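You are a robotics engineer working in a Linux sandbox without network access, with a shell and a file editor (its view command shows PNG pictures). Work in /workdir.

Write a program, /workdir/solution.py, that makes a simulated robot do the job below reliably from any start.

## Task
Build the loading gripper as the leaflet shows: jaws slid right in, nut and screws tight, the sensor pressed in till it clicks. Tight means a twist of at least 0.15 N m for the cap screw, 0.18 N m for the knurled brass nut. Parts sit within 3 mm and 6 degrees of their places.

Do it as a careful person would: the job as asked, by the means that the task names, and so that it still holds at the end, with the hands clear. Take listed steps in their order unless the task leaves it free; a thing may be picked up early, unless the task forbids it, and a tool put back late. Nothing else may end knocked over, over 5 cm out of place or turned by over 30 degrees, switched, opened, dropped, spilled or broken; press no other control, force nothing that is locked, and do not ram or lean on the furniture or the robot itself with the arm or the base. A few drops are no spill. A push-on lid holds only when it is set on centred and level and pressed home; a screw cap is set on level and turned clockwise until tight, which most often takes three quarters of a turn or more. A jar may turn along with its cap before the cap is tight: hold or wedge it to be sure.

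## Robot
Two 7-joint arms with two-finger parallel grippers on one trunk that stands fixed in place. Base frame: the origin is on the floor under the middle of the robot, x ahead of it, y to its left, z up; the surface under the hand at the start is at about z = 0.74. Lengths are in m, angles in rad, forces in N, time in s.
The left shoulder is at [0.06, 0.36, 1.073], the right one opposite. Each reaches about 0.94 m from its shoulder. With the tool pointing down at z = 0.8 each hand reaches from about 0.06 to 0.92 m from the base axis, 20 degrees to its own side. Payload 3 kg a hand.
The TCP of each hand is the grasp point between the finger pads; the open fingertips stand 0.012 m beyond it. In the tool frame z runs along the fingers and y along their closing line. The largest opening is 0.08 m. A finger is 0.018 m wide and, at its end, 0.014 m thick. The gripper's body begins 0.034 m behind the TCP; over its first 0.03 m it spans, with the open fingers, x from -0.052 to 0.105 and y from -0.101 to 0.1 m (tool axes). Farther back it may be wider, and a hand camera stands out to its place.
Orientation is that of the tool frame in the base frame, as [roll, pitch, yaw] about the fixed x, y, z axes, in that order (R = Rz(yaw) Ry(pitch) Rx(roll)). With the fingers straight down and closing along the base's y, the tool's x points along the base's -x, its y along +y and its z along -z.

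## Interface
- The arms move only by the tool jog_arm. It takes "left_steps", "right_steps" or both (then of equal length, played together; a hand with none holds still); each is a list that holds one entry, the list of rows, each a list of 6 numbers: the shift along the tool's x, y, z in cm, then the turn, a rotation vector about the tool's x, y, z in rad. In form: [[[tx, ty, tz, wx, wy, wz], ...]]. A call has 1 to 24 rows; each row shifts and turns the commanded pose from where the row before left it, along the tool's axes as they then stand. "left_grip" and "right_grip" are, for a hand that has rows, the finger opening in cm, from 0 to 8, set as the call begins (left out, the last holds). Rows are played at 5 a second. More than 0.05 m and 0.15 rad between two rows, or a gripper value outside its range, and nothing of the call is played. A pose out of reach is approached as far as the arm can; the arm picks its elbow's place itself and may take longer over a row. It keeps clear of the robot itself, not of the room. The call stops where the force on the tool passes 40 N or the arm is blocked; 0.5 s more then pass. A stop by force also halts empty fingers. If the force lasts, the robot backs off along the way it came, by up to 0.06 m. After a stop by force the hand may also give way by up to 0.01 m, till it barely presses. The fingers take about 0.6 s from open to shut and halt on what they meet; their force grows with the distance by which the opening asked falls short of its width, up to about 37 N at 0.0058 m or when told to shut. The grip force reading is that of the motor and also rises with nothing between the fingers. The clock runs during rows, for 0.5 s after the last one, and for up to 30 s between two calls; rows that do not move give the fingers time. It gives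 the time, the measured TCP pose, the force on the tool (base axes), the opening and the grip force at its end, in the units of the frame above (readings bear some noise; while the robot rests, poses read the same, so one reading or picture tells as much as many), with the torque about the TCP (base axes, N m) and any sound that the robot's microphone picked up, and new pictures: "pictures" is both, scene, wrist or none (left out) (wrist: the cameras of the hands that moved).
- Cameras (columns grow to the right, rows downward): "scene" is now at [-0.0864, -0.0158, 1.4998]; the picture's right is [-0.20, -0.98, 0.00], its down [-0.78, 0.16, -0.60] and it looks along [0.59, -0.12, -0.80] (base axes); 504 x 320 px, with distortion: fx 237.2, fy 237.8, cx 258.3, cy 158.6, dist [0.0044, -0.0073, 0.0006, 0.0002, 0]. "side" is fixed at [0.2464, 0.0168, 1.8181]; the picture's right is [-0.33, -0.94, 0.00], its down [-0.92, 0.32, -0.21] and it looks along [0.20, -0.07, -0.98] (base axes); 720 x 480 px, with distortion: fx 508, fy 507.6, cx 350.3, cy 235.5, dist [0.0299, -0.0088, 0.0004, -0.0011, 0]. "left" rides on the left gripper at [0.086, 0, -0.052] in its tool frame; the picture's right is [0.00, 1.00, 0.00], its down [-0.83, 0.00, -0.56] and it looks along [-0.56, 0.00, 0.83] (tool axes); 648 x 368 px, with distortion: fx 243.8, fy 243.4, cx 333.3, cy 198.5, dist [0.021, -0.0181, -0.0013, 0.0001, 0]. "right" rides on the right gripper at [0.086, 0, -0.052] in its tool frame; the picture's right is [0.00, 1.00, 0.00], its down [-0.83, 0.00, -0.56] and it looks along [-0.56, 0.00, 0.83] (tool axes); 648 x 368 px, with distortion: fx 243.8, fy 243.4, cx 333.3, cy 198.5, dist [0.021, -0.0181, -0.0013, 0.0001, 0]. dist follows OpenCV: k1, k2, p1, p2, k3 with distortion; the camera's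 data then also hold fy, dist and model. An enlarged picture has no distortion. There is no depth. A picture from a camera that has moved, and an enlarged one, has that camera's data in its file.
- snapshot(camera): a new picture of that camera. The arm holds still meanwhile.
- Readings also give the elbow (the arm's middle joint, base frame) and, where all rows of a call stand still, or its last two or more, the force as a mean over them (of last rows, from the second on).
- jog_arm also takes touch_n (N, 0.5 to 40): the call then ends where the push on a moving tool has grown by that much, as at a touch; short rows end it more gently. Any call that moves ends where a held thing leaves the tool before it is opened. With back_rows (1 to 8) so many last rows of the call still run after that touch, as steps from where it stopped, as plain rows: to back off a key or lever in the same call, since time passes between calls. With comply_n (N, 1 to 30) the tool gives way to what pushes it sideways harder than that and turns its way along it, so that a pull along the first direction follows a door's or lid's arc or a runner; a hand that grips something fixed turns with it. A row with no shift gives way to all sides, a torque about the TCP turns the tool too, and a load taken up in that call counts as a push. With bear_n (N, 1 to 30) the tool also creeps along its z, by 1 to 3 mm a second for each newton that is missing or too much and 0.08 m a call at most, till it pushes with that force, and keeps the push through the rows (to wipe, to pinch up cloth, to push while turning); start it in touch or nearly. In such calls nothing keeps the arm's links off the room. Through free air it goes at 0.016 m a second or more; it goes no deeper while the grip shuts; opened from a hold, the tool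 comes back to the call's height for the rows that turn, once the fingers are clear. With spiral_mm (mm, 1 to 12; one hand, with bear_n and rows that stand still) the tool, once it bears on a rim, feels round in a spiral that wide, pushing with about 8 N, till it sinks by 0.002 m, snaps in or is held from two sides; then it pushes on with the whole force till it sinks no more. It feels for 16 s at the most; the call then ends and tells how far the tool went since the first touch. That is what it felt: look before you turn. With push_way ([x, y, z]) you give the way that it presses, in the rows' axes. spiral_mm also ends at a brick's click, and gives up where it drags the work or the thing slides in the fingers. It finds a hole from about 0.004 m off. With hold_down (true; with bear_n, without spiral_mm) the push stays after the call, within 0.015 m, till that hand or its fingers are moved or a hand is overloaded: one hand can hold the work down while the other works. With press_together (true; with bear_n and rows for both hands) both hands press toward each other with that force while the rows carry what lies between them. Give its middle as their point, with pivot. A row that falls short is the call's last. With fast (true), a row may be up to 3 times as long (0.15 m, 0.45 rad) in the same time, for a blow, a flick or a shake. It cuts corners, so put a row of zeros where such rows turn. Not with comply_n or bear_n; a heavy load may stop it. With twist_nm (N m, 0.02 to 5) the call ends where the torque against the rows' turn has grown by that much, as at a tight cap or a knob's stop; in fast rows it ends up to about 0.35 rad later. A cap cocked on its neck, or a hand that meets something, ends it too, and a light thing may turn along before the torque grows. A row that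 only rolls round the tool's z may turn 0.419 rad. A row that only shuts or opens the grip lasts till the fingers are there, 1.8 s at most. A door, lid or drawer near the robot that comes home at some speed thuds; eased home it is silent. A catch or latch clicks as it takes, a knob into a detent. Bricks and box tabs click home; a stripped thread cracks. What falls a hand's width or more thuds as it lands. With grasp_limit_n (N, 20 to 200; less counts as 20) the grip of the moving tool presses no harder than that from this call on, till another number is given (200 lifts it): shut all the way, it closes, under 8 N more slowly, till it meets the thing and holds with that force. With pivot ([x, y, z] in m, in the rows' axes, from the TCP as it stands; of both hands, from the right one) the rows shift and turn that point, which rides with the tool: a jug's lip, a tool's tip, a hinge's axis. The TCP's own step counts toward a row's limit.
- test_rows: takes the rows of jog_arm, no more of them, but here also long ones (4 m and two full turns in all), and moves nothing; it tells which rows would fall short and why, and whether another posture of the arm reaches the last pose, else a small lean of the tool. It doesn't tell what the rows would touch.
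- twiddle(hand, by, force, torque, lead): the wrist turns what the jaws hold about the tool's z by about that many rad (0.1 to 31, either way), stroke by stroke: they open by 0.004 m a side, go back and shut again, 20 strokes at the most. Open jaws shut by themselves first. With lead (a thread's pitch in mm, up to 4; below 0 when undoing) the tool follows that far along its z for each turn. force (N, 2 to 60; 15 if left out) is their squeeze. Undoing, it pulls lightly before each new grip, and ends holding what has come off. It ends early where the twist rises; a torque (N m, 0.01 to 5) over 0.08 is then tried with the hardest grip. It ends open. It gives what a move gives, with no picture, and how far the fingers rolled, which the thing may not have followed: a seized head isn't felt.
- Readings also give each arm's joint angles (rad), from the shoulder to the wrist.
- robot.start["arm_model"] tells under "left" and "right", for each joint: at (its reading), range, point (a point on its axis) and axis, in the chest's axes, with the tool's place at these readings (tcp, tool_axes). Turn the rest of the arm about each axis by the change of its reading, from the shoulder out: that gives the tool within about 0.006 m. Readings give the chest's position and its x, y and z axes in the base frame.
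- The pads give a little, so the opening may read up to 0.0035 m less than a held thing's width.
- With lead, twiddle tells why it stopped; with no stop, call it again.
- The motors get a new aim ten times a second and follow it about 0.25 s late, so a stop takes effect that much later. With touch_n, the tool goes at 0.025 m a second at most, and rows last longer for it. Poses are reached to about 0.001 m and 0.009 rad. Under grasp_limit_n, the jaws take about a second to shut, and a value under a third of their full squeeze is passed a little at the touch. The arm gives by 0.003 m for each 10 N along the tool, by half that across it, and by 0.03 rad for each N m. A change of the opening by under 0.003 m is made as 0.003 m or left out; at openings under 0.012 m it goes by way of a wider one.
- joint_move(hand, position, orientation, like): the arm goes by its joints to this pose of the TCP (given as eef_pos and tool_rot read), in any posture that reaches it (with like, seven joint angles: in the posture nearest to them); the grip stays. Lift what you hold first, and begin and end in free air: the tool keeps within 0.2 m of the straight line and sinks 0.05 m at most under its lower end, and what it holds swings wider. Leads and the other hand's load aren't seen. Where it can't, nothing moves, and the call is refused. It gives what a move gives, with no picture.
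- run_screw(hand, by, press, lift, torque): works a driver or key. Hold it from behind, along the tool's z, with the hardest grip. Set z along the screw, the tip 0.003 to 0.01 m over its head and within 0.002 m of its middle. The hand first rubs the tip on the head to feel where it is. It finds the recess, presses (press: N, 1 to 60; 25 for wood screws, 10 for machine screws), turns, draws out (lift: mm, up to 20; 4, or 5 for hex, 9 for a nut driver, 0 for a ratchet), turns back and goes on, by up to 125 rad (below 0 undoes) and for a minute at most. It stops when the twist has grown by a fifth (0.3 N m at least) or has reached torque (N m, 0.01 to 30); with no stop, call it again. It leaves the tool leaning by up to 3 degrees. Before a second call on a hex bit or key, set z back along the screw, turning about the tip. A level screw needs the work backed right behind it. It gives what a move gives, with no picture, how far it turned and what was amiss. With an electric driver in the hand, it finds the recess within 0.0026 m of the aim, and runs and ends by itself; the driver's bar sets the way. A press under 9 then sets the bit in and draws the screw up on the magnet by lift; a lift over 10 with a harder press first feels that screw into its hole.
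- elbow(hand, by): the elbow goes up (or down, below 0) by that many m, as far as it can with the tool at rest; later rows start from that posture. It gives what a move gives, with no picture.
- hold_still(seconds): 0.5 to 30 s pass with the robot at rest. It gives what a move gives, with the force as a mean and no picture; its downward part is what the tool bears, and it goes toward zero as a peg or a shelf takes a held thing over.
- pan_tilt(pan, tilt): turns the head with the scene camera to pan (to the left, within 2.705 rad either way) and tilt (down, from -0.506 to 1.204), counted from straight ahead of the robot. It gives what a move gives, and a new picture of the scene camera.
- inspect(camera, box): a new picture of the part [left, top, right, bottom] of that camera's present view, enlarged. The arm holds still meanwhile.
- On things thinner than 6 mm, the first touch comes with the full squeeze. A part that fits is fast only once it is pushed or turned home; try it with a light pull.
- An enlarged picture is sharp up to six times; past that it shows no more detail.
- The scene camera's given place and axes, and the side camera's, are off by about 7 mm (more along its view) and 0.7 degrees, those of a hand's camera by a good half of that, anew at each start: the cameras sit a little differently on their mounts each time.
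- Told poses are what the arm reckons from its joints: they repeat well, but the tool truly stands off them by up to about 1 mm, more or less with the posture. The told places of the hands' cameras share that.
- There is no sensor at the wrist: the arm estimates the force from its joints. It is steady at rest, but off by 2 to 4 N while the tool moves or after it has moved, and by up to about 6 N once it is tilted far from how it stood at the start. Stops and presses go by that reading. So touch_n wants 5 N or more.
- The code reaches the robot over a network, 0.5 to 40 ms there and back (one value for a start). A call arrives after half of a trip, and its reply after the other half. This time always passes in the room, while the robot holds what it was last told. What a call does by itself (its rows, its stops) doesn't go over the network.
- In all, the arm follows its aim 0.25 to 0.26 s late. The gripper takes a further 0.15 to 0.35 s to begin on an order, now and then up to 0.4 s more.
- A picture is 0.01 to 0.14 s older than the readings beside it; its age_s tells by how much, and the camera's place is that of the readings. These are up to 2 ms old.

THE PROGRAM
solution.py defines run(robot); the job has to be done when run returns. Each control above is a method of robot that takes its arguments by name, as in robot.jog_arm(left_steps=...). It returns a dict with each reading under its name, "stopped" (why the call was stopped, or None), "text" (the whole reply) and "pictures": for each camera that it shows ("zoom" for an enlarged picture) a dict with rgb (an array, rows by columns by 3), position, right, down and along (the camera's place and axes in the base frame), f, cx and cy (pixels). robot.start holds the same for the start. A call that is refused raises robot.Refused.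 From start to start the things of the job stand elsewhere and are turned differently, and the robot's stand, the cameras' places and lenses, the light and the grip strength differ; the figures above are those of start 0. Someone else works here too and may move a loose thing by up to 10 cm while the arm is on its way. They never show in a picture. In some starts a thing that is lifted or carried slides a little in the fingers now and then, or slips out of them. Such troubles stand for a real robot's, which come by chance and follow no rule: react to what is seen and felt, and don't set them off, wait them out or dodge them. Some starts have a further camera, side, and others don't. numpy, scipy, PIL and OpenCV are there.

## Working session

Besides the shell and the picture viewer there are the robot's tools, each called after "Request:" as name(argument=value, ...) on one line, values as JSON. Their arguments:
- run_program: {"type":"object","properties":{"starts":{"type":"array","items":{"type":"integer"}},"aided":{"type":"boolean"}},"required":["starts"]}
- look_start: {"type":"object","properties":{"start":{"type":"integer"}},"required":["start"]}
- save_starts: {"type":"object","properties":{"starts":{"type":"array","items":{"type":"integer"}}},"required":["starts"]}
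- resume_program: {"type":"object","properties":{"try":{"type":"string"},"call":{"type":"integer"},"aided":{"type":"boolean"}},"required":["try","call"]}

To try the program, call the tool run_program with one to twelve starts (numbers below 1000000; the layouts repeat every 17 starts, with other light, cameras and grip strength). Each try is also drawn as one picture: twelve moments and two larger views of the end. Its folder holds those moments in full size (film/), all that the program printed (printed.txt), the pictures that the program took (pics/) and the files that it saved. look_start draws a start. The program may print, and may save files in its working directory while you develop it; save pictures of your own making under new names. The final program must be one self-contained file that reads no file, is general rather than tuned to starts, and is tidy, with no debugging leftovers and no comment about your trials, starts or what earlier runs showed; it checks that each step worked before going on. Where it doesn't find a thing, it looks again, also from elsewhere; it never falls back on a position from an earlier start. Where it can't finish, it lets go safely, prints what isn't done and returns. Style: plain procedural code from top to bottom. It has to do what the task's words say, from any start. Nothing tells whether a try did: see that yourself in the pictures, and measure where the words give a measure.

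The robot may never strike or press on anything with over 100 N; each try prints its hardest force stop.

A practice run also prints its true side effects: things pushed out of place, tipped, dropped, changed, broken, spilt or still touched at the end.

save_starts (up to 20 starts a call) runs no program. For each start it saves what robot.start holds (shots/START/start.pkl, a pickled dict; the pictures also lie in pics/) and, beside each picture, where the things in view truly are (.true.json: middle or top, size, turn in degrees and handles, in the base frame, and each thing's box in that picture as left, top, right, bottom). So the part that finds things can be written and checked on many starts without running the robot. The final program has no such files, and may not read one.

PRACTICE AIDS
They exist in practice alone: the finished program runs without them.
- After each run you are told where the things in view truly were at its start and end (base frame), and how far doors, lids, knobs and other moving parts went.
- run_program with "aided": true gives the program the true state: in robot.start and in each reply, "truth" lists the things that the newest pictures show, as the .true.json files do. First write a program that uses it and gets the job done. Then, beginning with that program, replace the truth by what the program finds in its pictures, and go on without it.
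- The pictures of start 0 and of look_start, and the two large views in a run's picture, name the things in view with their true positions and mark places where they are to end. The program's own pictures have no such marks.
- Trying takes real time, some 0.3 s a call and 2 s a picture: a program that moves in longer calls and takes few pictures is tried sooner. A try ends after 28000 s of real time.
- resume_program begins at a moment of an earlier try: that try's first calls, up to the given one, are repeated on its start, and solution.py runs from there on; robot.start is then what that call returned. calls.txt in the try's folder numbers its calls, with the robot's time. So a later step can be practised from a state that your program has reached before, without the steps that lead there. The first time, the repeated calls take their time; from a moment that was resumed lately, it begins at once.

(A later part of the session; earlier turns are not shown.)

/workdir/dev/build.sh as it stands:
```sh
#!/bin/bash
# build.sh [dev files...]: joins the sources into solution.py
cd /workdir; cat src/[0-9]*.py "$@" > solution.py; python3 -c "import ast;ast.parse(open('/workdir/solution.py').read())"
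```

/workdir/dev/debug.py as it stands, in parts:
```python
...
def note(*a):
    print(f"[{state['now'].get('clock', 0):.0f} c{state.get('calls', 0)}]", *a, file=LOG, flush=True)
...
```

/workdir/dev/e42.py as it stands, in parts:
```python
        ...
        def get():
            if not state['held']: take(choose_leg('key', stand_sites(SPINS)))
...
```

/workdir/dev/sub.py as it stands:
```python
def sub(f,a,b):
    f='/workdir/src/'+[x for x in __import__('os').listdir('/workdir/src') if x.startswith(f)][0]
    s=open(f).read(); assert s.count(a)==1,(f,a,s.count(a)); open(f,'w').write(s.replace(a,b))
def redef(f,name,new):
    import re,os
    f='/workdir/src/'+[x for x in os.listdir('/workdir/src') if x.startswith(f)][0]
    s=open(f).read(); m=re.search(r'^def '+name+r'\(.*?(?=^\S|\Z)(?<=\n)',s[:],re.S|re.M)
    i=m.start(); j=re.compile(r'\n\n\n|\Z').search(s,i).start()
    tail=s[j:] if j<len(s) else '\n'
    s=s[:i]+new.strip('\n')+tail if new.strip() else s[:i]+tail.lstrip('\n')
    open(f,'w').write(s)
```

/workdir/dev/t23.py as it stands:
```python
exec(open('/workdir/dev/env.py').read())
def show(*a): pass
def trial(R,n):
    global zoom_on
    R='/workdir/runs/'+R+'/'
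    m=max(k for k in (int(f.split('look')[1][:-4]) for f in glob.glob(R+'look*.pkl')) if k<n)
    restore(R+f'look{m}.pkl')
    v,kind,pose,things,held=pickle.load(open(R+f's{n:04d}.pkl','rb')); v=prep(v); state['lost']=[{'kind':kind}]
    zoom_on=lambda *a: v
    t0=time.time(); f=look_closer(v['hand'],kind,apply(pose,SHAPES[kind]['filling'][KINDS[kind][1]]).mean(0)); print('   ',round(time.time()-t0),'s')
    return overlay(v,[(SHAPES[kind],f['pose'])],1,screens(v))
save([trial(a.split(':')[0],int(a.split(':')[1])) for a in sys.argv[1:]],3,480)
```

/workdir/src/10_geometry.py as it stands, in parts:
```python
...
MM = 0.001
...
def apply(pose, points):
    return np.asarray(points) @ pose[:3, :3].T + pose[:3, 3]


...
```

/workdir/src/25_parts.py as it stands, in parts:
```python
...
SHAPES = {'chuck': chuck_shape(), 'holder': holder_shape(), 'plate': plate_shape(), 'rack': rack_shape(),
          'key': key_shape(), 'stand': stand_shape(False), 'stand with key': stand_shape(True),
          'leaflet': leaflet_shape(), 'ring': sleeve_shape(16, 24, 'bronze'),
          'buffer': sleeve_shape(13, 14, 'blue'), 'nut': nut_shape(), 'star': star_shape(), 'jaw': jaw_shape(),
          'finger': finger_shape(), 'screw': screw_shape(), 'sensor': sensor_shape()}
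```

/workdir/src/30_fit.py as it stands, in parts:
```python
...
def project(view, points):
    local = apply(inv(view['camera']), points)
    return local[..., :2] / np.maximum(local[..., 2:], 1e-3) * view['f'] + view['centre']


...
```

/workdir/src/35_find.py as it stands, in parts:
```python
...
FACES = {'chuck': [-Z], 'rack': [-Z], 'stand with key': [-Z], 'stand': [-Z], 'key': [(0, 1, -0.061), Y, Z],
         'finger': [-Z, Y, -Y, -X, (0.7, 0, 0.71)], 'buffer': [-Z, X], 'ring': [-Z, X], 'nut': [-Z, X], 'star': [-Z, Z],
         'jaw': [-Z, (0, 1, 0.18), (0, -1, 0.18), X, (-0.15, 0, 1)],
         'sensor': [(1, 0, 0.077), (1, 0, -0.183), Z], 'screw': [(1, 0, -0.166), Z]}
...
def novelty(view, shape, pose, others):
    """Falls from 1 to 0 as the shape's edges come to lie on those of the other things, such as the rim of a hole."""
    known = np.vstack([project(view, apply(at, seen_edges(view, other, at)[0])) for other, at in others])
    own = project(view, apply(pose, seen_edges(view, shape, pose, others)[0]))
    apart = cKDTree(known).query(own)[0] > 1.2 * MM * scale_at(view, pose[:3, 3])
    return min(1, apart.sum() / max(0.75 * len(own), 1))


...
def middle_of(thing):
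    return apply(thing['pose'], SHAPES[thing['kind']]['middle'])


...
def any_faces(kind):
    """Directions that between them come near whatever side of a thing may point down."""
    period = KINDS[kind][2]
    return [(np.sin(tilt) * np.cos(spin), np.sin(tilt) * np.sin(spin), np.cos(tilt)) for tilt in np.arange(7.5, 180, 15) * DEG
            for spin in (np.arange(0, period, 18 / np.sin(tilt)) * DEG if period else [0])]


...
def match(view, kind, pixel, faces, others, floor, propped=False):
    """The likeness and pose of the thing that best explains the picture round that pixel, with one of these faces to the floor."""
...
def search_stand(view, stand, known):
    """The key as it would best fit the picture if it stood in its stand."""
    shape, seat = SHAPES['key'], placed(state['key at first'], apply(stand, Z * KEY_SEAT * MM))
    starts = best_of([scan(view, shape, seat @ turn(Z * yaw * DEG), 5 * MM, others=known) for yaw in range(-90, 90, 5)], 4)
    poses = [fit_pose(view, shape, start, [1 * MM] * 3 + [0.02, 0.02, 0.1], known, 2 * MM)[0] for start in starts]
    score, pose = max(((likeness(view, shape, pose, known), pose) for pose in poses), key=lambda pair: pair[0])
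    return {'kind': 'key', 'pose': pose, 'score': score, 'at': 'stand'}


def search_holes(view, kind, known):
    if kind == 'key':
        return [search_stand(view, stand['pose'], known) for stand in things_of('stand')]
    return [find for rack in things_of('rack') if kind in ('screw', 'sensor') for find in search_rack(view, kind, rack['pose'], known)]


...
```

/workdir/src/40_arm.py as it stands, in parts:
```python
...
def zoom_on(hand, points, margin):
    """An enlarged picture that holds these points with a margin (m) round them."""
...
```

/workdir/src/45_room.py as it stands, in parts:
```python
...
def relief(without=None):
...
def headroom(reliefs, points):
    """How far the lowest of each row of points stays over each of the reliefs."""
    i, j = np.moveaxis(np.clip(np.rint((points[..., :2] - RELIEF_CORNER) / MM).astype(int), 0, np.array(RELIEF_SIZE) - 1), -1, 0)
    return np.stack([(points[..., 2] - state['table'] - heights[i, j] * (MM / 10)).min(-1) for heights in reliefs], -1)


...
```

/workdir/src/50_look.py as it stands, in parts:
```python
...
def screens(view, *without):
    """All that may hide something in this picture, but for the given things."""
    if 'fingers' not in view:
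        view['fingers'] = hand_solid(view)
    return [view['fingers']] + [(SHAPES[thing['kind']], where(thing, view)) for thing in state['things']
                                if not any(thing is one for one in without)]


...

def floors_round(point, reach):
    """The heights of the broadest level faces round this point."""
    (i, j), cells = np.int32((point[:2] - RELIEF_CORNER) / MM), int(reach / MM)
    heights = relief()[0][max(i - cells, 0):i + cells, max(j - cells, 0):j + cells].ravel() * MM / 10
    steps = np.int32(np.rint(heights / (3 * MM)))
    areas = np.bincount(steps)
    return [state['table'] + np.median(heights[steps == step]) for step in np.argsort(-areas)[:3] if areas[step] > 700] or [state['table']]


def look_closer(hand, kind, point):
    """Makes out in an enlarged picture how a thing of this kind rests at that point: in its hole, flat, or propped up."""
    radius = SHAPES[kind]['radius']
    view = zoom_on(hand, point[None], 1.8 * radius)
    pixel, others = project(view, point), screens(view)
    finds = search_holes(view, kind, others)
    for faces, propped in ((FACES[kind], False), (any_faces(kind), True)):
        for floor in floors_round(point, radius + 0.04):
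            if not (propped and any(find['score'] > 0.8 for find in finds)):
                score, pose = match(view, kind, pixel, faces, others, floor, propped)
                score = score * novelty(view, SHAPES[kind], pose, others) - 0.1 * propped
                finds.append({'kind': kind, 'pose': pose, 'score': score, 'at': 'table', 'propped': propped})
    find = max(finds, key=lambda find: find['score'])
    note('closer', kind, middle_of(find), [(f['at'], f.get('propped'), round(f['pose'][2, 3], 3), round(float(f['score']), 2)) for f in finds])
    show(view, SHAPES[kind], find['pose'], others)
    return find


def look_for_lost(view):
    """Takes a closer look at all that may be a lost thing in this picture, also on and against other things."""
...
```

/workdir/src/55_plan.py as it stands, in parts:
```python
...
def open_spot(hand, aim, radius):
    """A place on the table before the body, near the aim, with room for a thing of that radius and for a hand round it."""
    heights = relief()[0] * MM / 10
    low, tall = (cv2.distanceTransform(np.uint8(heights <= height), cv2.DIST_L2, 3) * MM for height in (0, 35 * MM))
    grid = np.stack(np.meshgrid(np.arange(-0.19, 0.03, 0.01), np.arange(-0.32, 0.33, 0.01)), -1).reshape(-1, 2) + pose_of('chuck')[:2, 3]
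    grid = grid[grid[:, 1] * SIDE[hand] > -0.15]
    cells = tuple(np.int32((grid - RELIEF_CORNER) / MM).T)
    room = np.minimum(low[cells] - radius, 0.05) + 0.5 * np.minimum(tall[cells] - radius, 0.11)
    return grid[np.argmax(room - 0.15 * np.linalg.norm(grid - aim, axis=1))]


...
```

View /workdir/v/a.png

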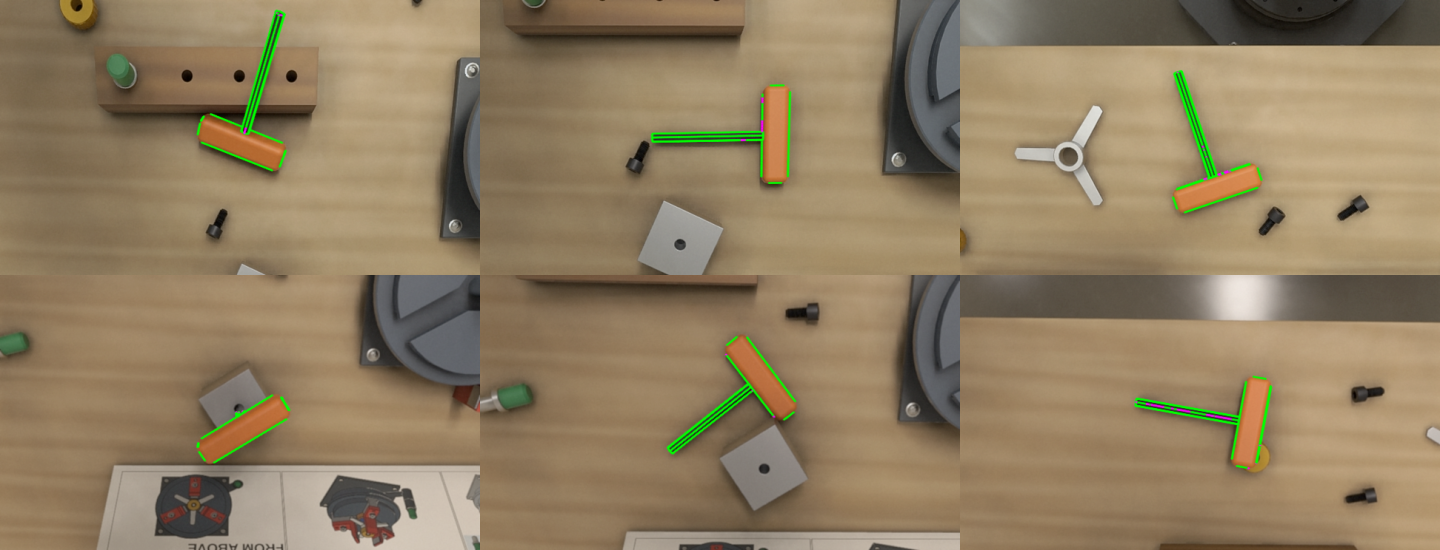

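```bash
cd /workdir; cat > /tmp/ed.py <<'E'
exec(open('dev/sub.py').read())
sub('35',"return {'kind': 'key', 'pose': pose, 'score': score, 'at': 'stand'}","return {'kind': 'key', 'pose': pose, 'score': score + 0.1, 'at': 'stand'}")
sub('55',"    room = np.minimum(low[cells] - radius, 0.05) + 0.5 * np.minimum(tall[cells] - radius, 0.11)\n",
"    low, tall = low[cells] - radius, tall[cells] - radius\n    room = 5 * np.minimum(low, 0.015) + np.minimum(low, 0.05) + 0.5 * np.minimum(tall, 0.11)\n")
sub('50',"def floors_round(point, reach):","def floors_round(heights, point, reach):")
sub('50',"heights = relief()[0][max(i","heights = heights[max(i")
redef('50','look_closer','''
def look_closer(hand, kind, point):
    """Makes out in an enlarged picture how a thing of this kind rests at that point: in its hole, flat, or propped up."""
    shape, reliefs = SHAPES[kind], relief()
    view = zoom_on(hand, point[None], 1.8 * shape['radius'])
    pixel, others = project(view, point), screens(view)
    finds = search_holes(view, kind, others)
    for faces, propped in ((FACES[kind], False), (any_faces(kind), True)):
        for floor in floors_round(reliefs[0], point, shape['radius'] + 0.04):
            if not (propped and any(find['score'] > 0.8 for find in finds)):
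                score, pose = match(view, kind, pixel, faces, others, floor, propped)
                afloat = headroom(reliefs[1:2], apply(pose, np.vstack([shape['cloud'], shape['corners']])))[0] > 5 * MM
                score = score * novelty(view, shape, pose, others) - 0.1 * propped - 0.2 * afloat
                finds.append({'kind': kind, 'pose': pose, 'score': score, 'at': 'table', 'propped': propped})
    find = max(finds, key=lambda find: find['score'])
    note('closer', kind, middle_of(find), [(f['at'], f.get('propped'), round(float(f['pose'][2, 3]), 3), round(float(f['score']), 2)) for f in finds])
    show(view, shape, find['pose'], others)
    return find
''')
E
python3 /tmp/ed.py; python3 dev/t23.py 044_start2:{208,230} 044_start14:{71,93}| sed 's/np.float64//g'; grep -h "closer s" runs/044*/log.txt | cut -c1-200| sed 's/np.float64//g'; dev/build.sh dev/debug.py
```

```text
closer key [ 0.552 -0.219  0.749] [('stand', None, 0.746, 0.18), ('table', False, 0.749, 0.88), ('table', False, 0.784, 0.48), ('table', False, 0.777, 0.55)]
    3 s
closer key [ 0.318 -0.179  0.747] [('stand', None, 0.746, 0.1), ('table', False, 0.743, 0.92), ('table', False, 0.777, 0.63)]
    2 s
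closer key [ 0.711 -0.096  0.798] [('stand', None, 0.745, 0.87), ('table', False, 0.743, 0.32), ('table', False, 0.784, 0.44)]
    3 s
closer key [ 0.674 -0.135  0.747] [('stand', None, 0.746, 0.21), ('table', False, 0.744, 0.94), ('table', False, 0.771, 0.83), ('table', False, 0.784, 0.57)]
    3 s
[249 c128] closer screw [ 0.456 -0.197  0.745] [('table', False, (0.743), 0.57), ('table', False, (0.771), 0.56), ('table', True, (0.741), 0.53), ('table', True, np.float
[785 c448] closer sensor [ 0.468 -0.364  0.777] [('table', False, (0.751), 0.38), ('table', False, (0.779), 0.68), ('table', True, (0.754), 0.28), ('table', True, np.floa
[822 c472] closer sensor [ 0.342 -0.141  0.749] [('table', False, (0.751), 0.7), ('table', True, (0.751), 0.6)]
[655 c398] closer screw [ 0.561 -0.205  0.773] [('table', False, (0.744), 0.0), ('table', False, (0.771), 0.69), ('table', True, (0.744), -0.1), ('table', True, np.float6
[706 c423] closer screw [0.511 0.29  0.745] [('table', False, (0.743), 0.67), ('table', True, (0.742), 0.58)]
[742 c447] closer sensor [ 0.554 -0.194  0.777] [('table', False, (0.786), 0.13), ('table', False, (0.779), 0.76)]
[785 c474] closer sensor [0.424 0.354 0.749] [('table', False, (0.751), 0.71)]
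[810 c501] closer screw [ 0.636 -0.23   0.746] [('table', False, (0.744), 0.32), ('table', False, (0.762), 0.25), ('table', True, (0.751), 0.3), ('table', True, np.float6
[810 c502] closer screw [ 0.464 -0.241  0.773] [('table', False, (0.744), 0.0), ('table', False, (0.771), 0.76)]
[703 c363] closer screw [ 0.526 -0.71   0.746] [('table', False, (0.744), 0.19), ('table', True, (0.741), 0.1)]
[703 c364] closer screw [ 0.612 -0.713  0.746] [('table', False, (0.744), 0.13), ('table', True, (0.742), 0.06)]
[703 c365] closer screw [ 0.576 -0.703  0.746] [('table', False, (0.744), 0.14), ('table', True, (0.742), 0.1)]
[703 c366] closer screw [ 0.46  -0.347  0.774] [('table', False, (0.744), 0.0), ('table', False, (0.772), 0.4), ('table', True, (0.76), -0.1), ('table', True, (
[703 c367] closer screw [ 0.46  -0.347  0.774] [('table', False, (0.744), 0.0), ('table', False, (0.772), 0.42), ('table', True, (0.76), -0.1), ('table', True, 
[703 c368] closer screw [ 0.457 -0.306  0.78 ] [('table', False, (0.744), 0.0), ('table', False, (0.793), 0.21), ('table', True, (0.766), -0.1), ('table', True, np.float6
[703 c369] closer screw [ 0.457 -0.269  0.78 ] [('table', False, (0.744), 0.0), ('table', False, (0.793), 0.19), ('table', True, (0.74), -0.1), ('table', True, 
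[721 c373] closer screw [ 0.46  -0.345  0.773] [('table', False, (0.744), 0.0), ('table', False, (0.771), 0.44), ('table', True, (0.756), -0.1), ('table', True, np.float6
[721 c374] closer screw [ 0.455 -0.263  0.78 ] [('table', False, (0.744), 0.0), ('table', False, (0.793), 0.2), ('table', True, (0.74), -0.1), ('table', True, (
[721 c375] closer screw [ 0.455 -0.301  0.78 ] [('table', False, (0.744), 0.0), ('table', False, (0.793), 0.16), ('table', True, (0.74), -0.1), ('table', True, 
[721 c376] closer screw [ 0.446 -0.35   0.774] [('table', False, (0.744), 0.0), ('table', False, (0.772), 0.18), ('table', True, (0.752), -0.06), ('table', True, np.float
[734 c380] closer screw [ 0.545 -0.707  0.746] [('table', False, (0.744), 0.15), ('table', True, (0.764), 0.08)]
[734 c381] closer screw [ 0.598 -0.696  0.752] [('table', False, (0.765), 0.32), ('table', True, (0.741), 0.38)]
[734 c382] closer screw [ 0.57  -0.709  0.746] [('table', False, (0.744), 0.21), ('table', True, (0.742), 0.11)]
[734 c383] closer screw [ 0.529 -0.707  0.746] [('table', False, (0.744), 0.18), ('table', True, (0.742), 0.09)]
[734 c384] closer screw [ 0.526 -0.773  0.746] [('table', False, (0.744), 0.0), ('table', True, (0.756), -0.1)]
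[734 c385] closer screw [ 0.529 -0.708  0.746] [('table', False, (0.744), 0.19), ('table', True, (0.756), 0.08)]
[734 c386] closer screw [ 0.46  -0.346  0.774] [('table', False, (0.744), 0.0), ('table', False, (0.772), 0.45), ('table', True, (0.741), -0.1), ('table', True, np.float6
[734 c387] closer screw [ 0.457 -0.306  0.78 ] [('table', False, (0.744), 0.0), ('table', False, (0.793), 0.15), ('table', True, (0.741), -0.1), ('table', True, np.float6
[734 c388] closer screw [ 0.46  -0.346  0.774] [('table', False, (0.744), 0.0), ('table', False, (0.772), 0.44), ('table', True, (0.76), -0.1), ('table', True, 
[734 c389] closer screw [ 0.466 -0.259  0.774] [('table', False, (0.744), 0.0), ('table', False, (0.772), 0.17), ('table', True, (0.741), -0.1), ('table', True, np.float6
[754 c393] closer screw [ 0.45  -0.263  0.774] [('table', False, (0.744), 0.0), ('table', False, (0.772), 0.19), ('table', True, (0.742), -0.1), ('table', True, np.float6
[754 c394] closer screw [ 0.455 -0.308  0.774] [('table', False, (0.744), 0.0), ('table', False, (0.772), 0.18), ('table', True, (0.742), -0.1), ('table', True, np.float6
[762 c398] closer screw [0.492 0.067 0.801] [('table', False, (0.744), 0.32), ('table', False, (0.813), 0.3), ('table', False, (0.799), 0.4), ('table', True, (0
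[762 c399] closer screw [ 0.479 -0.189  0.774] [('table', False, (0.744), 0.26), ('table', False, (0.772), 0.37), ('table', True, (0.745), 0.2), ('table', True, np.float6
[777 c403] closer screw [0.502 0.382 0.746] [('table', False, (0.744), 0.24), ('table', False, (0.771), 0.21), ('table', True, (0.763), 0.23), ('table', True, (
[777 c404] closer screw [0.413 0.352 0.763] [('table', False, (0.744), 0.07), ('table', False, (0.753), 0.09), ('table', True, (0.764), 0.16), ('table', True, (
[777 c405] closer screw [0.465 0.077 0.746] [('table', False, (0.744), 0.36), ('table', False, (0.813), 0.17), ('table', False, (0.799), 0.26), ('table', True, 
[797 c410] closer screw [0.63  0.12  0.753] [('table', False, (0.744), 0.2), ('table', False, (0.753), 0.19), ('table', True, (0.766), 0.25), ('table', True, (0
[797 c411] closer screw [ 0.481 -0.204  0.774] [('table', False, (0.744), 0.2), ('table', False, (0.772), 0.34), ('table', True, (0.766), 0.2), ('table', True, 
[797 c412] closer screw [ 0.489 -0.312  0.782] [('table', False, (0.744), 0.12), ('table', False, (0.772), 0.14), ('table', True, (0.766), 0.16), ('table', True, np.float
[797 c413] closer screw [ 0.496 -0.288  0.774] [('table', False, (0.765), 0.12), ('table', False, (0.771), 0.2), ('table', True, (0.762), 0.12), ('table', True, np.float6
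[797 c414] closer screw [ 0.496 -0.325  0.774] [('table', False, (0.744), 0.16), ('table', False, (0.772), 0.23), ('table', True, (0.765), 0.09), ('table', True, np.float
[797 c415] closer screw [ 0.489 -0.294  0.774] [('table', False, (0.744), 0.09), ('table', False, (0.772), 0.18), ('table', True, (0.765), 0.06), ('table', True, np.float
[823 c419] closer screw [ 0.595 -0.699  0.746] [('table', False, (0.744), 0.12), ('table', True, (0.741), 0.07)]
[823 c420] closer screw [ 0.537 -0.753  0.746] [('table', False, (0.744), 0.27), ('table', True, (0.741), 0.22)]
[823 c421] closer screw [ 0.556 -0.708  0.746] [('table', False, (0.744), 0.22), ('table', True, (0.744), 0.2)]
[823 c422] closer screw [ 0.577 -0.7    0.746] [('table', False, (0.744), 0.16), ('table', True, (0.758), 0.09)]
[823 c423] closer screw [ 0.526 -0.707  0.753] [('table', False, (0.765), 0.17), ('table', True, (0.742), 0.12)]
[823 c424] closer screw [ 0.538 -0.778  0.746] [('table', False, (0.744), 0.25), ('table', True, (0.742), 0.24)]
[823 c425] closer screw [ 0.461 -0.346  0.773] [('table', False, (0.744), 0.0), ('table', False, (0.771), 0.47), ('table', True, (0.76), -0.1), ('table', True, 
[881 c448] closer screw [ 0.365 -0.241  0.745] [('table', False, (0.743), 0.64), ('table', True, (0.741), 0.58)]
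[924 c471] closer screw [ 0.248 -0.22   0.746] [('table', False, (0.744), 0.25), ('table', True, (0.745), 0.17)]
[924 c472] closer screw [ 0.467 -0.235  0.773] [('table', False, (0.744), 0.0), ('table', False, (0.771), 0.78)]
[967 c495] closer screw [ 0.331 -0.14   0.745] [('table', False, (0.743), 0.6), ('table', True, (0.741), 0.51)]
```

Request:
run_program(starts=[22,23,24,25,26,27,31,32])

```text
start 22: the program ran to its end; ended at 1506 s after 985 calls; force stops 0; side effects: none; picture: runs/045_start22/film.png
truly, at the start (base frame, m): base jaw middle [0.516, 0.146, 0.757], turned -11.0 degrees; gripper finger middle [0.6, 0.119, 0.765], turned -161.0 degrees; base jaw middle [0.559, 0.23, 0.757], turned 167.0 degrees; gripper finger middle [0.389, 0.344, 0.765], turned 172.0 degrees; base jaw middle [0.485, 0.367, 0.757], turned -144.0 degrees; gripper finger middle [0.557, 0.332, 0.765], turned -109.0 degrees; bronze ring middle [0.418, 0.139, 0.752], turned -71.0 degrees; blue buffer middle [0.615, 0.055, 0.747], turned 1.0 degrees; pusher star middle [0.41, -0.128, 0.747], turned 26.0 degrees; cap screw middle [0.498, -0.161, 0.745], turned 126.0 degrees; cap screw middle [0.613, -0.138, 0.745], turned 55.0 degrees; cap screw middle [0.402, -0.396, 0.745], turned 25.0 degrees; knurled brass nut middle [0.295, -0.232, 0.746], turned 130.0 degrees; green sensor middle [0.527, -0.451, 0.749], turned -61.0 degrees; cross-handled hex key middle [0.579, -0.313, 0.798], turned -83.0 degrees; key stand middle [0.579, -0.313, 0.76], turned -83.0 degrees
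truly, at the end (base frame, m): base jaw middle [0.531, -0.056, 0.813], turned -61.0 degrees; gripper finger middle [0.532, 0.019, 0.848], turned 56.0 degrees; base jaw middle [0.531, 0.016, 0.813], turned 59.0 degrees; gripper finger middle [0.532, -0.058, 0.848], turned -61.0 degrees; base jaw middle [0.468, -0.02, 0.813], turned 179.0 degrees; gripper finger middle [0.466, -0.02, 0.848], turned 179.0 degrees; bronze ring middle [0.51, -0.02, 0.808], turned -79.0 degrees; blue buffer middle [0.51, -0.02, 0.827], turned -89.0 degrees; pusher star middle [0.505, -0.011, 0.84], turned 29.0 degrees; cap screw middle [0.534, 0.021, 0.828], turned -22.0 degrees; cap screw middle [0.534, -0.061, 0.828], turned -171.0 degrees; cap screw middle [0.462, -0.02, 0.828], turned 81.0 degrees; knurled brass nut middle [0.51, -0.02, 0.853], turned -137.0 degrees; green sensor middle [0.459, 0.068, 0.801], turned 70.0 degrees; cross-handled hex key middle [0.578, -0.311, 0.799], turned -83.0 degrees; screw rack middle [0.46, -0.29, 0.754], turned -90.0 degrees
Trouble: the jaw sticks in its slot.
The loading gripper is built.

start 23: the program ran to its end; ended at 1495 s after 912 calls; force stops 0; side effects: none; picture: runs/045_start23/film.png
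truly, at the start (base frame, m): base jaw middle [0.627, 0.225, 0.757], turned 115.0 degrees; gripper finger middle [0.593, -0.064, 0.765], turned -29.0 degrees; base jaw middle [0.342, 0.261, 0.757], turned 112.0 degrees; gripper finger middle [0.616, 0.314, 0.765], turned -178.0 degrees; base jaw middle [0.404, 0.431, 0.757], turned 88.0 degrees; gripper finger middle [0.662, 0.148, 0.765], turned 169.0 degrees; bronze ring middle [0.486, -0.09, 0.752], turned -116.0 degrees; blue buffer middle [0.381, -0.042, 0.747], turned -143.0 degrees; pusher star middle [0.413, -0.321, 0.747], turned 169.0 degrees; cap screw middle [0.582, -0.126, 0.745], turned 10.0 degrees; cap screw middle [0.458, -0.215, 0.745], turned 120.0 degrees; cap screw middle [0.616, -0.29, 0.745], turned -46.0 degrees; knurled brass nut middle [0.412, -0.247, 0.746], turned 2.0 degrees; green sensor middle [0.718, -0.293, 0.749], turned 15.0 degrees; cross-handled hex key middle [0.685, -0.189, 0.798], turned -98.0 degrees; screw rack middle [0.51, -0.24, 0.754], turned -90.0 degrees
truly, at the end (base frame, m): base jaw middle [0.581, 0.066, 0.813], turned 60.0 degrees; gripper finger middle [0.582, -0.009, 0.848], turned -60.0 degrees; base jaw middle [0.581, -0.006, 0.813], turned -61.0 degrees; gripper finger middle [0.582, 0.068, 0.848], turned 60.0 degrees; base jaw middle [0.518, 0.03, 0.813], turned 179.0 degrees; gripper finger middle [0.516, 0.03, 0.848], turned 179.0 degrees; bronze ring middle [0.56, 0.03, 0.808], turned -165.0 degrees; blue buffer middle [0.56, 0.03, 0.827], turned -112.0 degrees; pusher star middle [0.555, 0.022, 0.84], turned 149.0 degrees; cap screw middle [0.512, 0.03, 0.828], turned 60.0 degrees; cap screw middle [0.584, -0.011, 0.828], turned -150.0 degrees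; cap screw middle [0.584, 0.072, 0.828], turned 12.0 degrees; knurled brass nut middle [0.56, 0.03, 0.853], turned 24.0 degrees; green sensor middle [0.509, 0.118, 0.801], turned 145.0 degrees; plated sleeve middle [0.425, -0.66, 0.769], turned -16.0 degrees; plated sleeve middle [0.497, -0.66, 0.769], turned 95.0 degrees
The loading gripper is built.

start 24: the program ran to its end; ended at 1435 s after 908 calls; force stops 0; side effects: none; picture: runs/045_start24/film.png
truly, at the start (base frame, m): base jaw middle [0.778, 0.149, 0.757], turned -39.0 degrees; gripper finger middle [0.626, 0.246, 0.765], turned -164.0 degrees; base jaw middle [0.531, 0.305, 0.757], turned 83.0 degrees; gripper finger middle [0.766, 0.359, 0.765], turned 120.0 degrees; base jaw middle [0.657, 0.342, 0.757], turned -134.0 degrees; gripper finger middle [0.644, 0.144, 0.765], turned -9.0 degrees; bronze ring middle [0.456, 0.174, 0.752], turned -116.0 degrees; blue buffer middle [0.805, 0.23, 0.747], turned -144.0 degrees; pusher star middle [0.487, 0.085, 0.747], turned 107.0 degrees; cap screw middle [0.66, -0.123, 0.745], turned 105.0 degrees; cap screw middle [0.497, -0.127, 0.745], turned 141.0 degrees; cap screw middle [0.613, -0.151, 0.745], turned 66.0 degrees; knurled brass nut middle [0.489, -0.336, 0.746], turned 8.0 degrees; green sensor middle [0.549, -0.308, 0.749], turned 123.0 degrees; screw rack middle [0.527, -0.159, 0.754], turned -106.0 degrees; cross-handled hex key middle [0.796, -0.147, 0.798], turned -79.0 degrees
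truly, at the end (base frame, m): base jaw middle [0.681, -0.006, 0.813], turned -61.0 degrees; gripper finger middle [0.615, 0.031, 0.848], turned -180.0 degrees; base jaw middle [0.681, 0.067, 0.813], turned 59.0 degrees; gripper finger middle [0.682, 0.068, 0.848], turned 59.0 degrees; base jaw middle [0.618, 0.03, 0.813], turned 179.0 degrees; gripper finger middle [0.682, -0.008, 0.848], turned -61.0 degrees; bronze ring middle [0.66, 0.03, 0.808], turned -94.0 degrees; blue buffer middle [0.66, 0.03, 0.827], turned -168.0 degrees; pusher star middle [0.655, 0.039, 0.84], turned 28.0 degrees; cap screw middle [0.684, -0.011, 0.828], turned -164.0 degrees; cap screw middle [0.612, 0.03, 0.828], turned 114.0 degrees; cap screw middle [0.684, 0.072, 0.828], turned -50.0 degrees; knurled brass nut middle [0.66, 0.03, 0.853], turned 55.0 degrees; green sensor middle [0.609, 0.118, 0.801], turned 140.0 degrees; plated sleeve middle [0.525, -0.66, 0.769], turned -16.0 degrees; plated sleeve middle [0.597, -0.66, 0.769], turned 95.0 degrees
Trouble: the ring is not where it was.
The loading gripper is built.

start 25: the program ran to its end; ended at 1680 s after 1093 calls; force stops 0; side effects: none; picture: runs/045_start25/film.png
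truly, at the start (base frame, m): base jaw middle [0.626, 0.256, 0.757], turned -42.0 degrees; gripper finger middle [0.538, 0.435, 0.765], turned -135.0 degrees; base jaw middle [0.718, 0.33, 0.757], turned 149.0 degrees; gripper finger middle [0.606, 0.077, 0.765], turned -167.0 degrees; base jaw middle [0.811, 0.437, 0.757], turned 122.0 degrees; gripper finger middle [0.603, 0.335, 0.765], turned 97.0 degrees; bronze ring middle [0.722, 0.265, 0.752], turned -158.0 degrees; blue buffer middle [0.722, 0.497, 0.747], turned -33.0 degrees; pusher star middle [0.67, -0.044, 0.747], turned -90.0 degrees; cap screw middle [0.632, -0.169, 0.745], turned 103.0 degrees; cap screw middle [0.543, -0.118, 0.763], turned -88.0 degrees; cap screw middle [0.756, -0.174, 0.745], turned -175.0 degrees; knurled brass nut middle [0.645, -0.371, 0.746], turned -25.0 degrees; green sensor middle [0.694, -0.165, 0.749], turned 69.0 degrees; screw rack middle [0.544, -0.143, 0.754], turned -88.0 degrees; cross-handled hex key middle [0.836, -0.196, 0.798], turned -81.0 degrees
truly, at the end (base frame, m): base jaw middle [0.731, 0.044, 0.813], turned -61.0 degrees; gripper finger middle [0.666, 0.081, 0.848], turned 180.0 degrees; base jaw middle [0.668, 0.08, 0.813], turned -180.0 degrees; gripper finger middle [0.732, 0.042, 0.848], turned -61.0 degrees; base jaw middle [0.731, 0.116, 0.813], turned 60.0 degrees; gripper finger middle [0.732, 0.119, 0.848], turned 60.0 degrees; bronze ring middle [0.71, 0.08, 0.808], turned -163.0 degrees; blue buffer middle [0.71, 0.08, 0.827], turned -72.0 degrees; pusher star middle [0.705, 0.071, 0.84], turned 149.0 degrees; cap screw middle [0.662, 0.08, 0.828], turned 72.0 degrees; cap screw middle [0.734, 0.122, 0.828], turned 142.0 degrees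; cap screw middle [0.734, 0.039, 0.828], turned -156.0 degrees; knurled brass nut middle [0.71, 0.08, 0.853], turned 11.0 degrees; green sensor middle [0.659, 0.168, 0.801], turned 108.0 degrees; plated sleeve middle [0.575, -0.61, 0.769], turned -16.0 degrees; plated sleeve middle [0.575, -0.68, 0.769], turned -53.0 degrees
Trouble: the key has slid in the fingers.
Trouble: the key has slid in the fingers.
Trouble: the key has slid in the fingers.
Trouble: the key has slid in the fingers.
Trouble: the key has slid in the fingers.
The loading gripper is built.

start 26: the program crashed; ended at 260 s after 172 calls; force stops 0; side effects: none; picture: runs/045_start26/film.png
truly, at the start (base frame, m): base jaw middle [0.502, -0.045, 0.757], turned -41.0 degrees; gripper finger middle [0.643, 0.128, 0.765], turned 154.0 degrees; base jaw middle [0.714, 0.06, 0.757], turned -142.0 degrees; gripper finger middle [0.557, 0.144, 0.765], turned -158.0 degrees; base jaw middle [0.54, 0.26, 0.757], turned -98.0 degrees; gripper finger middle [0.681, 0.201, 0.765], turned 0.0 degrees; bronze ring middle [0.398, 0.026, 0.752], turned -139.0 degrees; blue buffer middle [0.416, -0.047, 0.747], turned 64.0 degrees; pusher star middle [0.663, -0.224, 0.747], turned -155.0 degrees; cap screw middle [0.459, -0.165, 0.745], turned -169.0 degrees; cap screw middle [0.485, -0.24, 0.745], turned 177.0 degrees; cap screw middle [0.393, -0.235, 0.745], turned 141.0 degrees; knurled brass nut middle [0.497, -0.514, 0.746], turned -154.0 degrees; green sensor middle [0.517, -0.445, 0.749], turned 159.0 degrees; cross-handled hex key middle [0.629, -0.372, 0.798], turned -83.0 degrees; screw rack middle [0.56, -0.34, 0.754], turned -90.0 degrees
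truly, at the end (base frame, m): base jaw middle [0.499, 0.114, 0.757], turned -88.0 degrees; gripper finger middle [0.643, 0.128, 0.765], turned 154.0 degrees; base jaw middle [0.568, -0.07, 0.813], turned 180.0 degrees; gripper finger middle [0.557, 0.144, 0.765], turned -158.0 degrees; base jaw middle [0.631, -0.034, 0.813], turned 60.0 degrees; gripper finger middle [0.681, 0.201, 0.765], turned 0.0 degrees; bronze ring middle [0.61, -0.07, 0.808], turned -105.0 degrees; blue buffer middle [0.416, -0.047, 0.747], turned 64.0 degrees; pusher star middle [0.663, -0.224, 0.747], turned -155.0 degrees; cap screw middle [0.459, -0.165, 0.745], turned -169.0 degrees; cap screw middle [0.485, -0.24, 0.745], turned 177.0 degrees; cap screw middle [0.393, -0.235, 0.745], turned 141.0 degrees; knurled brass nut middle [0.497, -0.514, 0.746], turned -154.0 degrees; green sensor middle [0.517, -0.445, 0.749], turned 159.0 degrees; cross-handled hex key middle [0.629, -0.372, 0.798], turned -83.0 degrees; screw rack middle [0.56, -0.34, 0.754], turned -90.0 degrees
Trouble: the ring slipped out of the left hand.
Traceback (most recent call last):
  File "solution.py", line 2395, in run
    work(STEPS)
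    ~~~~^^^^^^^
  File "solution.py", line 2382, in work
    persist(*step)
    ~~~~~~~^^^^^^^
  File "solution.py", line 2009, in persist
    return step(*arguments)
  File "solution.py", line 2141, in fit_jaws
    carry('jaw', lambda: jaw_sites(i), slide_in)
    ~~~~~^^^^^^^^^^^^^^^^^^^^^^^^^^^^^^^^^^^^^^^
  File "solution.py", line 2043, in carry
    leg = go_on_with(*state['held'], kind, goals) if state['held'] else pick_up(kind, goals)
          ~~~~~~~~~~^^^^^^^^^^^^^^^^^^^^^^^^^^^^^
  File "solution.py", line 2036, in go_on_with
    put_down(hand)
    ~~~~~~~~^^^^^^
  File "solution.py", line 1983, in put_down
    let_go(hand, tool(hand) @ hold, 'table')
    ~~~~~~^^^^^^^^^^^^^^^^^^^^^^^^^^^^^^^^^^
  File "solution.py", line 1902, in let_go
    thing = state['held'].pop(hand)[0]
            ~~~~~~~~~~~~~~~~~^^^^^^
KeyError: 'left'

start 27: the program ran to its end; ended at 1438 s after 922 calls; force stops 0; side effects: none; picture: runs/045_start27/film.png
truly, at the start (base frame, m): base jaw middle [0.579, 0.121, 0.757], turned 106.0 degrees; gripper finger middle [0.472, 0.133, 0.765], turned -101.0 degrees; base jaw middle [0.545, 0.241, 0.757], turned 180.0 degrees; gripper finger middle [0.447, 0.35, 0.765], turned 141.0 degrees; base jaw middle [0.413, 0.229, 0.757], turned -14.0 degrees; gripper finger middle [0.655, 0.385, 0.765], turned 123.0 degrees; bronze ring middle [0.302, 0.058, 0.752], turned 31.0 degrees; blue buffer middle [0.326, 0.147, 0.747], turned 20.0 degrees; pusher star middle [0.338, -0.073, 0.747], turned -35.0 degrees; cap screw middle [0.342, 0.001, 0.745], turned 157.0 degrees; cap screw middle [0.474, -0.158, 0.763], turned -79.0 degrees; cap screw middle [0.365, -0.268, 0.746], turned 178.0 degrees; knurled brass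 nut middle [0.364, -0.178, 0.746], turned -123.0 degrees; green sensor middle [0.451, -0.321, 0.749], turned 161.0 degrees; cross-handled hex key middle [0.638, -0.225, 0.798], turned -80.0 degrees; key stand middle [0.638, -0.225, 0.76], turned -80.0 degrees
truly, at the end (base frame, m): base jaw middle [0.531, -0.057, 0.813], turned -61.0 degrees; gripper finger middle [0.466, -0.02, 0.848], turned 179.0 degrees; base jaw middle [0.531, 0.017, 0.813], turned 59.0 degrees; gripper finger middle [0.532, -0.059, 0.848], turned -61.0 degrees; base jaw middle [0.468, -0.02, 0.813], turned 179.0 degrees; gripper finger middle [0.532, 0.019, 0.848], turned 59.0 degrees; bronze ring middle [0.51, -0.02, 0.808], turned 4.0 degrees; blue buffer middle [0.51, -0.02, 0.827], turned -26.0 degrees; pusher star middle [0.505, -0.011, 0.84], turned 28.0 degrees; cap screw middle [0.534, -0.062, 0.828], turned -146.0 degrees; cap screw middle [0.534, 0.022, 0.828], turned 117.0 degrees; cap screw middle [0.462, -0.02, 0.828], turned 45.0 degrees; knurled brass nut middle [0.51, -0.02, 0.853], turned -95.0 degrees; green sensor middle [0.459, 0.068, 0.801], turned 70.0 degrees; plated sleeve middle [0.375, -0.71, 0.769], turned -16.0 degrees; plated sleeve middle [0.447, -0.71, 0.769], turned 95.0 degrees
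Trouble: the jaw sticks in its slot.
The loading gripper is built.

start 31: the program ran to its end; ended at 1584 s after 1019 calls; force stops 0; side effects: none; picture: runs/045_start31/film.png
truly, at the start (base frame, m): base jaw middle [0.679, 0.237, 0.757], turned 152.0 degrees; gripper finger middle [0.703, 0.123, 0.765], turned 79.0 degrees; base jaw middle [0.64, 0.338, 0.757], turned -52.0 degrees; gripper finger middle [0.725, 0.181, 0.765], turned -2.0 degrees; base jaw middle [0.749, 0.345, 0.757], turned -51.0 degrees; gripper finger middle [0.447, 0.091, 0.765], turned -141.0 degrees; bronze ring middle [0.545, 0.219, 0.752], turned -79.0 degrees; blue buffer middle [0.438, 0.263, 0.747], turned 5.0 degrees; pusher star middle [0.454, -0.004, 0.747], turned 31.0 degrees; cap screw middle [0.599, -0.071, 0.745], turned -140.0 degrees; cap screw middle [0.406, -0.105, 0.745], turned 151.0 degrees; cap screw middle [0.495, -0.104, 0.745], turned -129.0 degrees; knurled brass nut middle [0.459, -0.197, 0.746], turned 48.0 degrees; green sensor middle [0.668, -0.307, 0.749], turned 35.0 degrees; cross-handled hex key middle [0.712, -0.098, 0.798], turned -57.0 degrees; screw rack middle [0.56, -0.19, 0.754], turned -90.0 degrees
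truly, at the end (base frame, m): base jaw middle [0.631, 0.044, 0.813], turned -61.0 degrees; gripper finger middle [0.632, 0.042, 0.848], turned -62.0 degrees; base jaw middle [0.631, 0.117, 0.813], turned 59.0 degrees; gripper finger middle [0.566, 0.081, 0.848], turned -179.0 degrees; base jaw middle [0.568, 0.08, 0.813], turned 179.0 degrees; gripper finger middle [0.633, 0.119, 0.848], turned 59.0 degrees; bronze ring middle [0.61, 0.08, 0.808], turned -85.0 degrees; blue buffer middle [0.61, 0.08, 0.827], turned 8.0 degrees; pusher star middle [0.606, 0.089, 0.84], turned 29.0 degrees; cap screw middle [0.634, 0.039, 0.828], turned 177.0 degrees; cap screw middle [0.634, 0.122, 0.828], turned -8.0 degrees; cap screw middle [0.562, 0.08, 0.828], turned 90.0 degrees; knurled brass nut middle [0.61, 0.08, 0.853], turned 135.0 degrees; green sensor middle [0.559, 0.168, 0.801], turned 162.0 degrees; plated sleeve middle [0.475, -0.61, 0.769], turned -16.0 degrees; plated sleeve middle [0.547, -0.61, 0.769], turned 95.0 degrees
Trouble: the jaw sticks in its slot.
Trouble: the nut is not where it was.
Trouble: the finger slipped out of the left hand.
Trouble: the finger slipped out of the left hand.
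Trouble: no hand can get there.
Trouble: no hand can get there.
The loading gripper is built.

start 32: the program ran to its end; ended at 1559 s after 971 calls; force stops 0; side effects: none; picture: runs/045_start32/film.png
truly, at the start (base frame, m): base jaw middle [0.572, 0.258, 0.757], turned -153.0 degrees; gripper finger middle [0.682, 0.122, 0.765], turned 97.0 degrees; base jaw middle [0.388, 0.295, 0.757], turned 155.0 degrees; gripper finger middle [0.49, 0.181, 0.765], turned 138.0 degrees; base jaw middle [0.454, 0.455, 0.757], turned -10.0 degrees; gripper finger middle [0.615, 0.139, 0.765], turned -32.0 degrees; bronze ring middle [0.671, 0.261, 0.752], turned 127.0 degrees; blue buffer middle [0.522, 0.322, 0.747], turned -17.0 degrees; pusher star middle [0.42, 0.073, 0.747], turned 145.0 degrees; cap screw middle [0.637, -0.129, 0.745], turned -139.0 degrees; cap screw middle [0.404, -0.174, 0.745], turned 160.0 degrees; cap screw middle [0.563, -0.228, 0.746], turned 175.0 degrees; knurled brass nut middle [0.396, -0.284, 0.746], turned -59.0 degrees; green sensor middle [0.546, -0.369, 0.749], turned -162.0 degrees; cross-handled hex key middle [0.659, -0.22, 0.798], turned -75.0 degrees; key stand middle [0.659, -0.22, 0.76], turned -75.0 degrees
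truly, at the end (base frame, m): base jaw middle [0.581, 0.066, 0.813], turned 59.0 degrees; gripper finger middle [0.581, -0.008, 0.848], turned -60.0 degrees; base jaw middle [0.581, -0.006, 0.813], turned -61.0 degrees; gripper finger middle [0.582, 0.068, 0.848], turned 59.0 degrees; base jaw middle [0.518, 0.03, 0.813], turned 179.0 degrees; gripper finger middle [0.516, 0.03, 0.848], turned 179.0 degrees; bronze ring middle [0.56, 0.03, 0.808], turned 107.0 degrees; blue buffer middle [0.56, 0.03, 0.827], turned -48.0 degrees; pusher star middle [0.555, 0.022, 0.84], turned 149.0 degrees; cap screw middle [0.584, -0.011, 0.828], turned -163.0 degrees; cap screw middle [0.584, 0.071, 0.828], turned -35.0 degrees; cap screw middle [0.512, 0.03, 0.828], turned 61.0 degrees; knurled brass nut middle [0.56, 0.03, 0.853], turned -26.0 degrees; green sensor middle [0.509, 0.118, 0.801], turned 125.0 degrees; plated sleeve middle [0.425, -0.66, 0.769], turned -16.0 degrees; plated sleeve middle [0.497, -0.66, 0.769], turned 95.0 degrees
Trouble: the jaw sticks in its slot.
Trouble: it is not clear how the jaw sits in the fingers.
Trouble: the star is not where it was.
Trouble: the robot refused joint_move: it found no way there; nothing moved.
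Trouble: the right hand has no clear way there.
The loading gripper is built.
```

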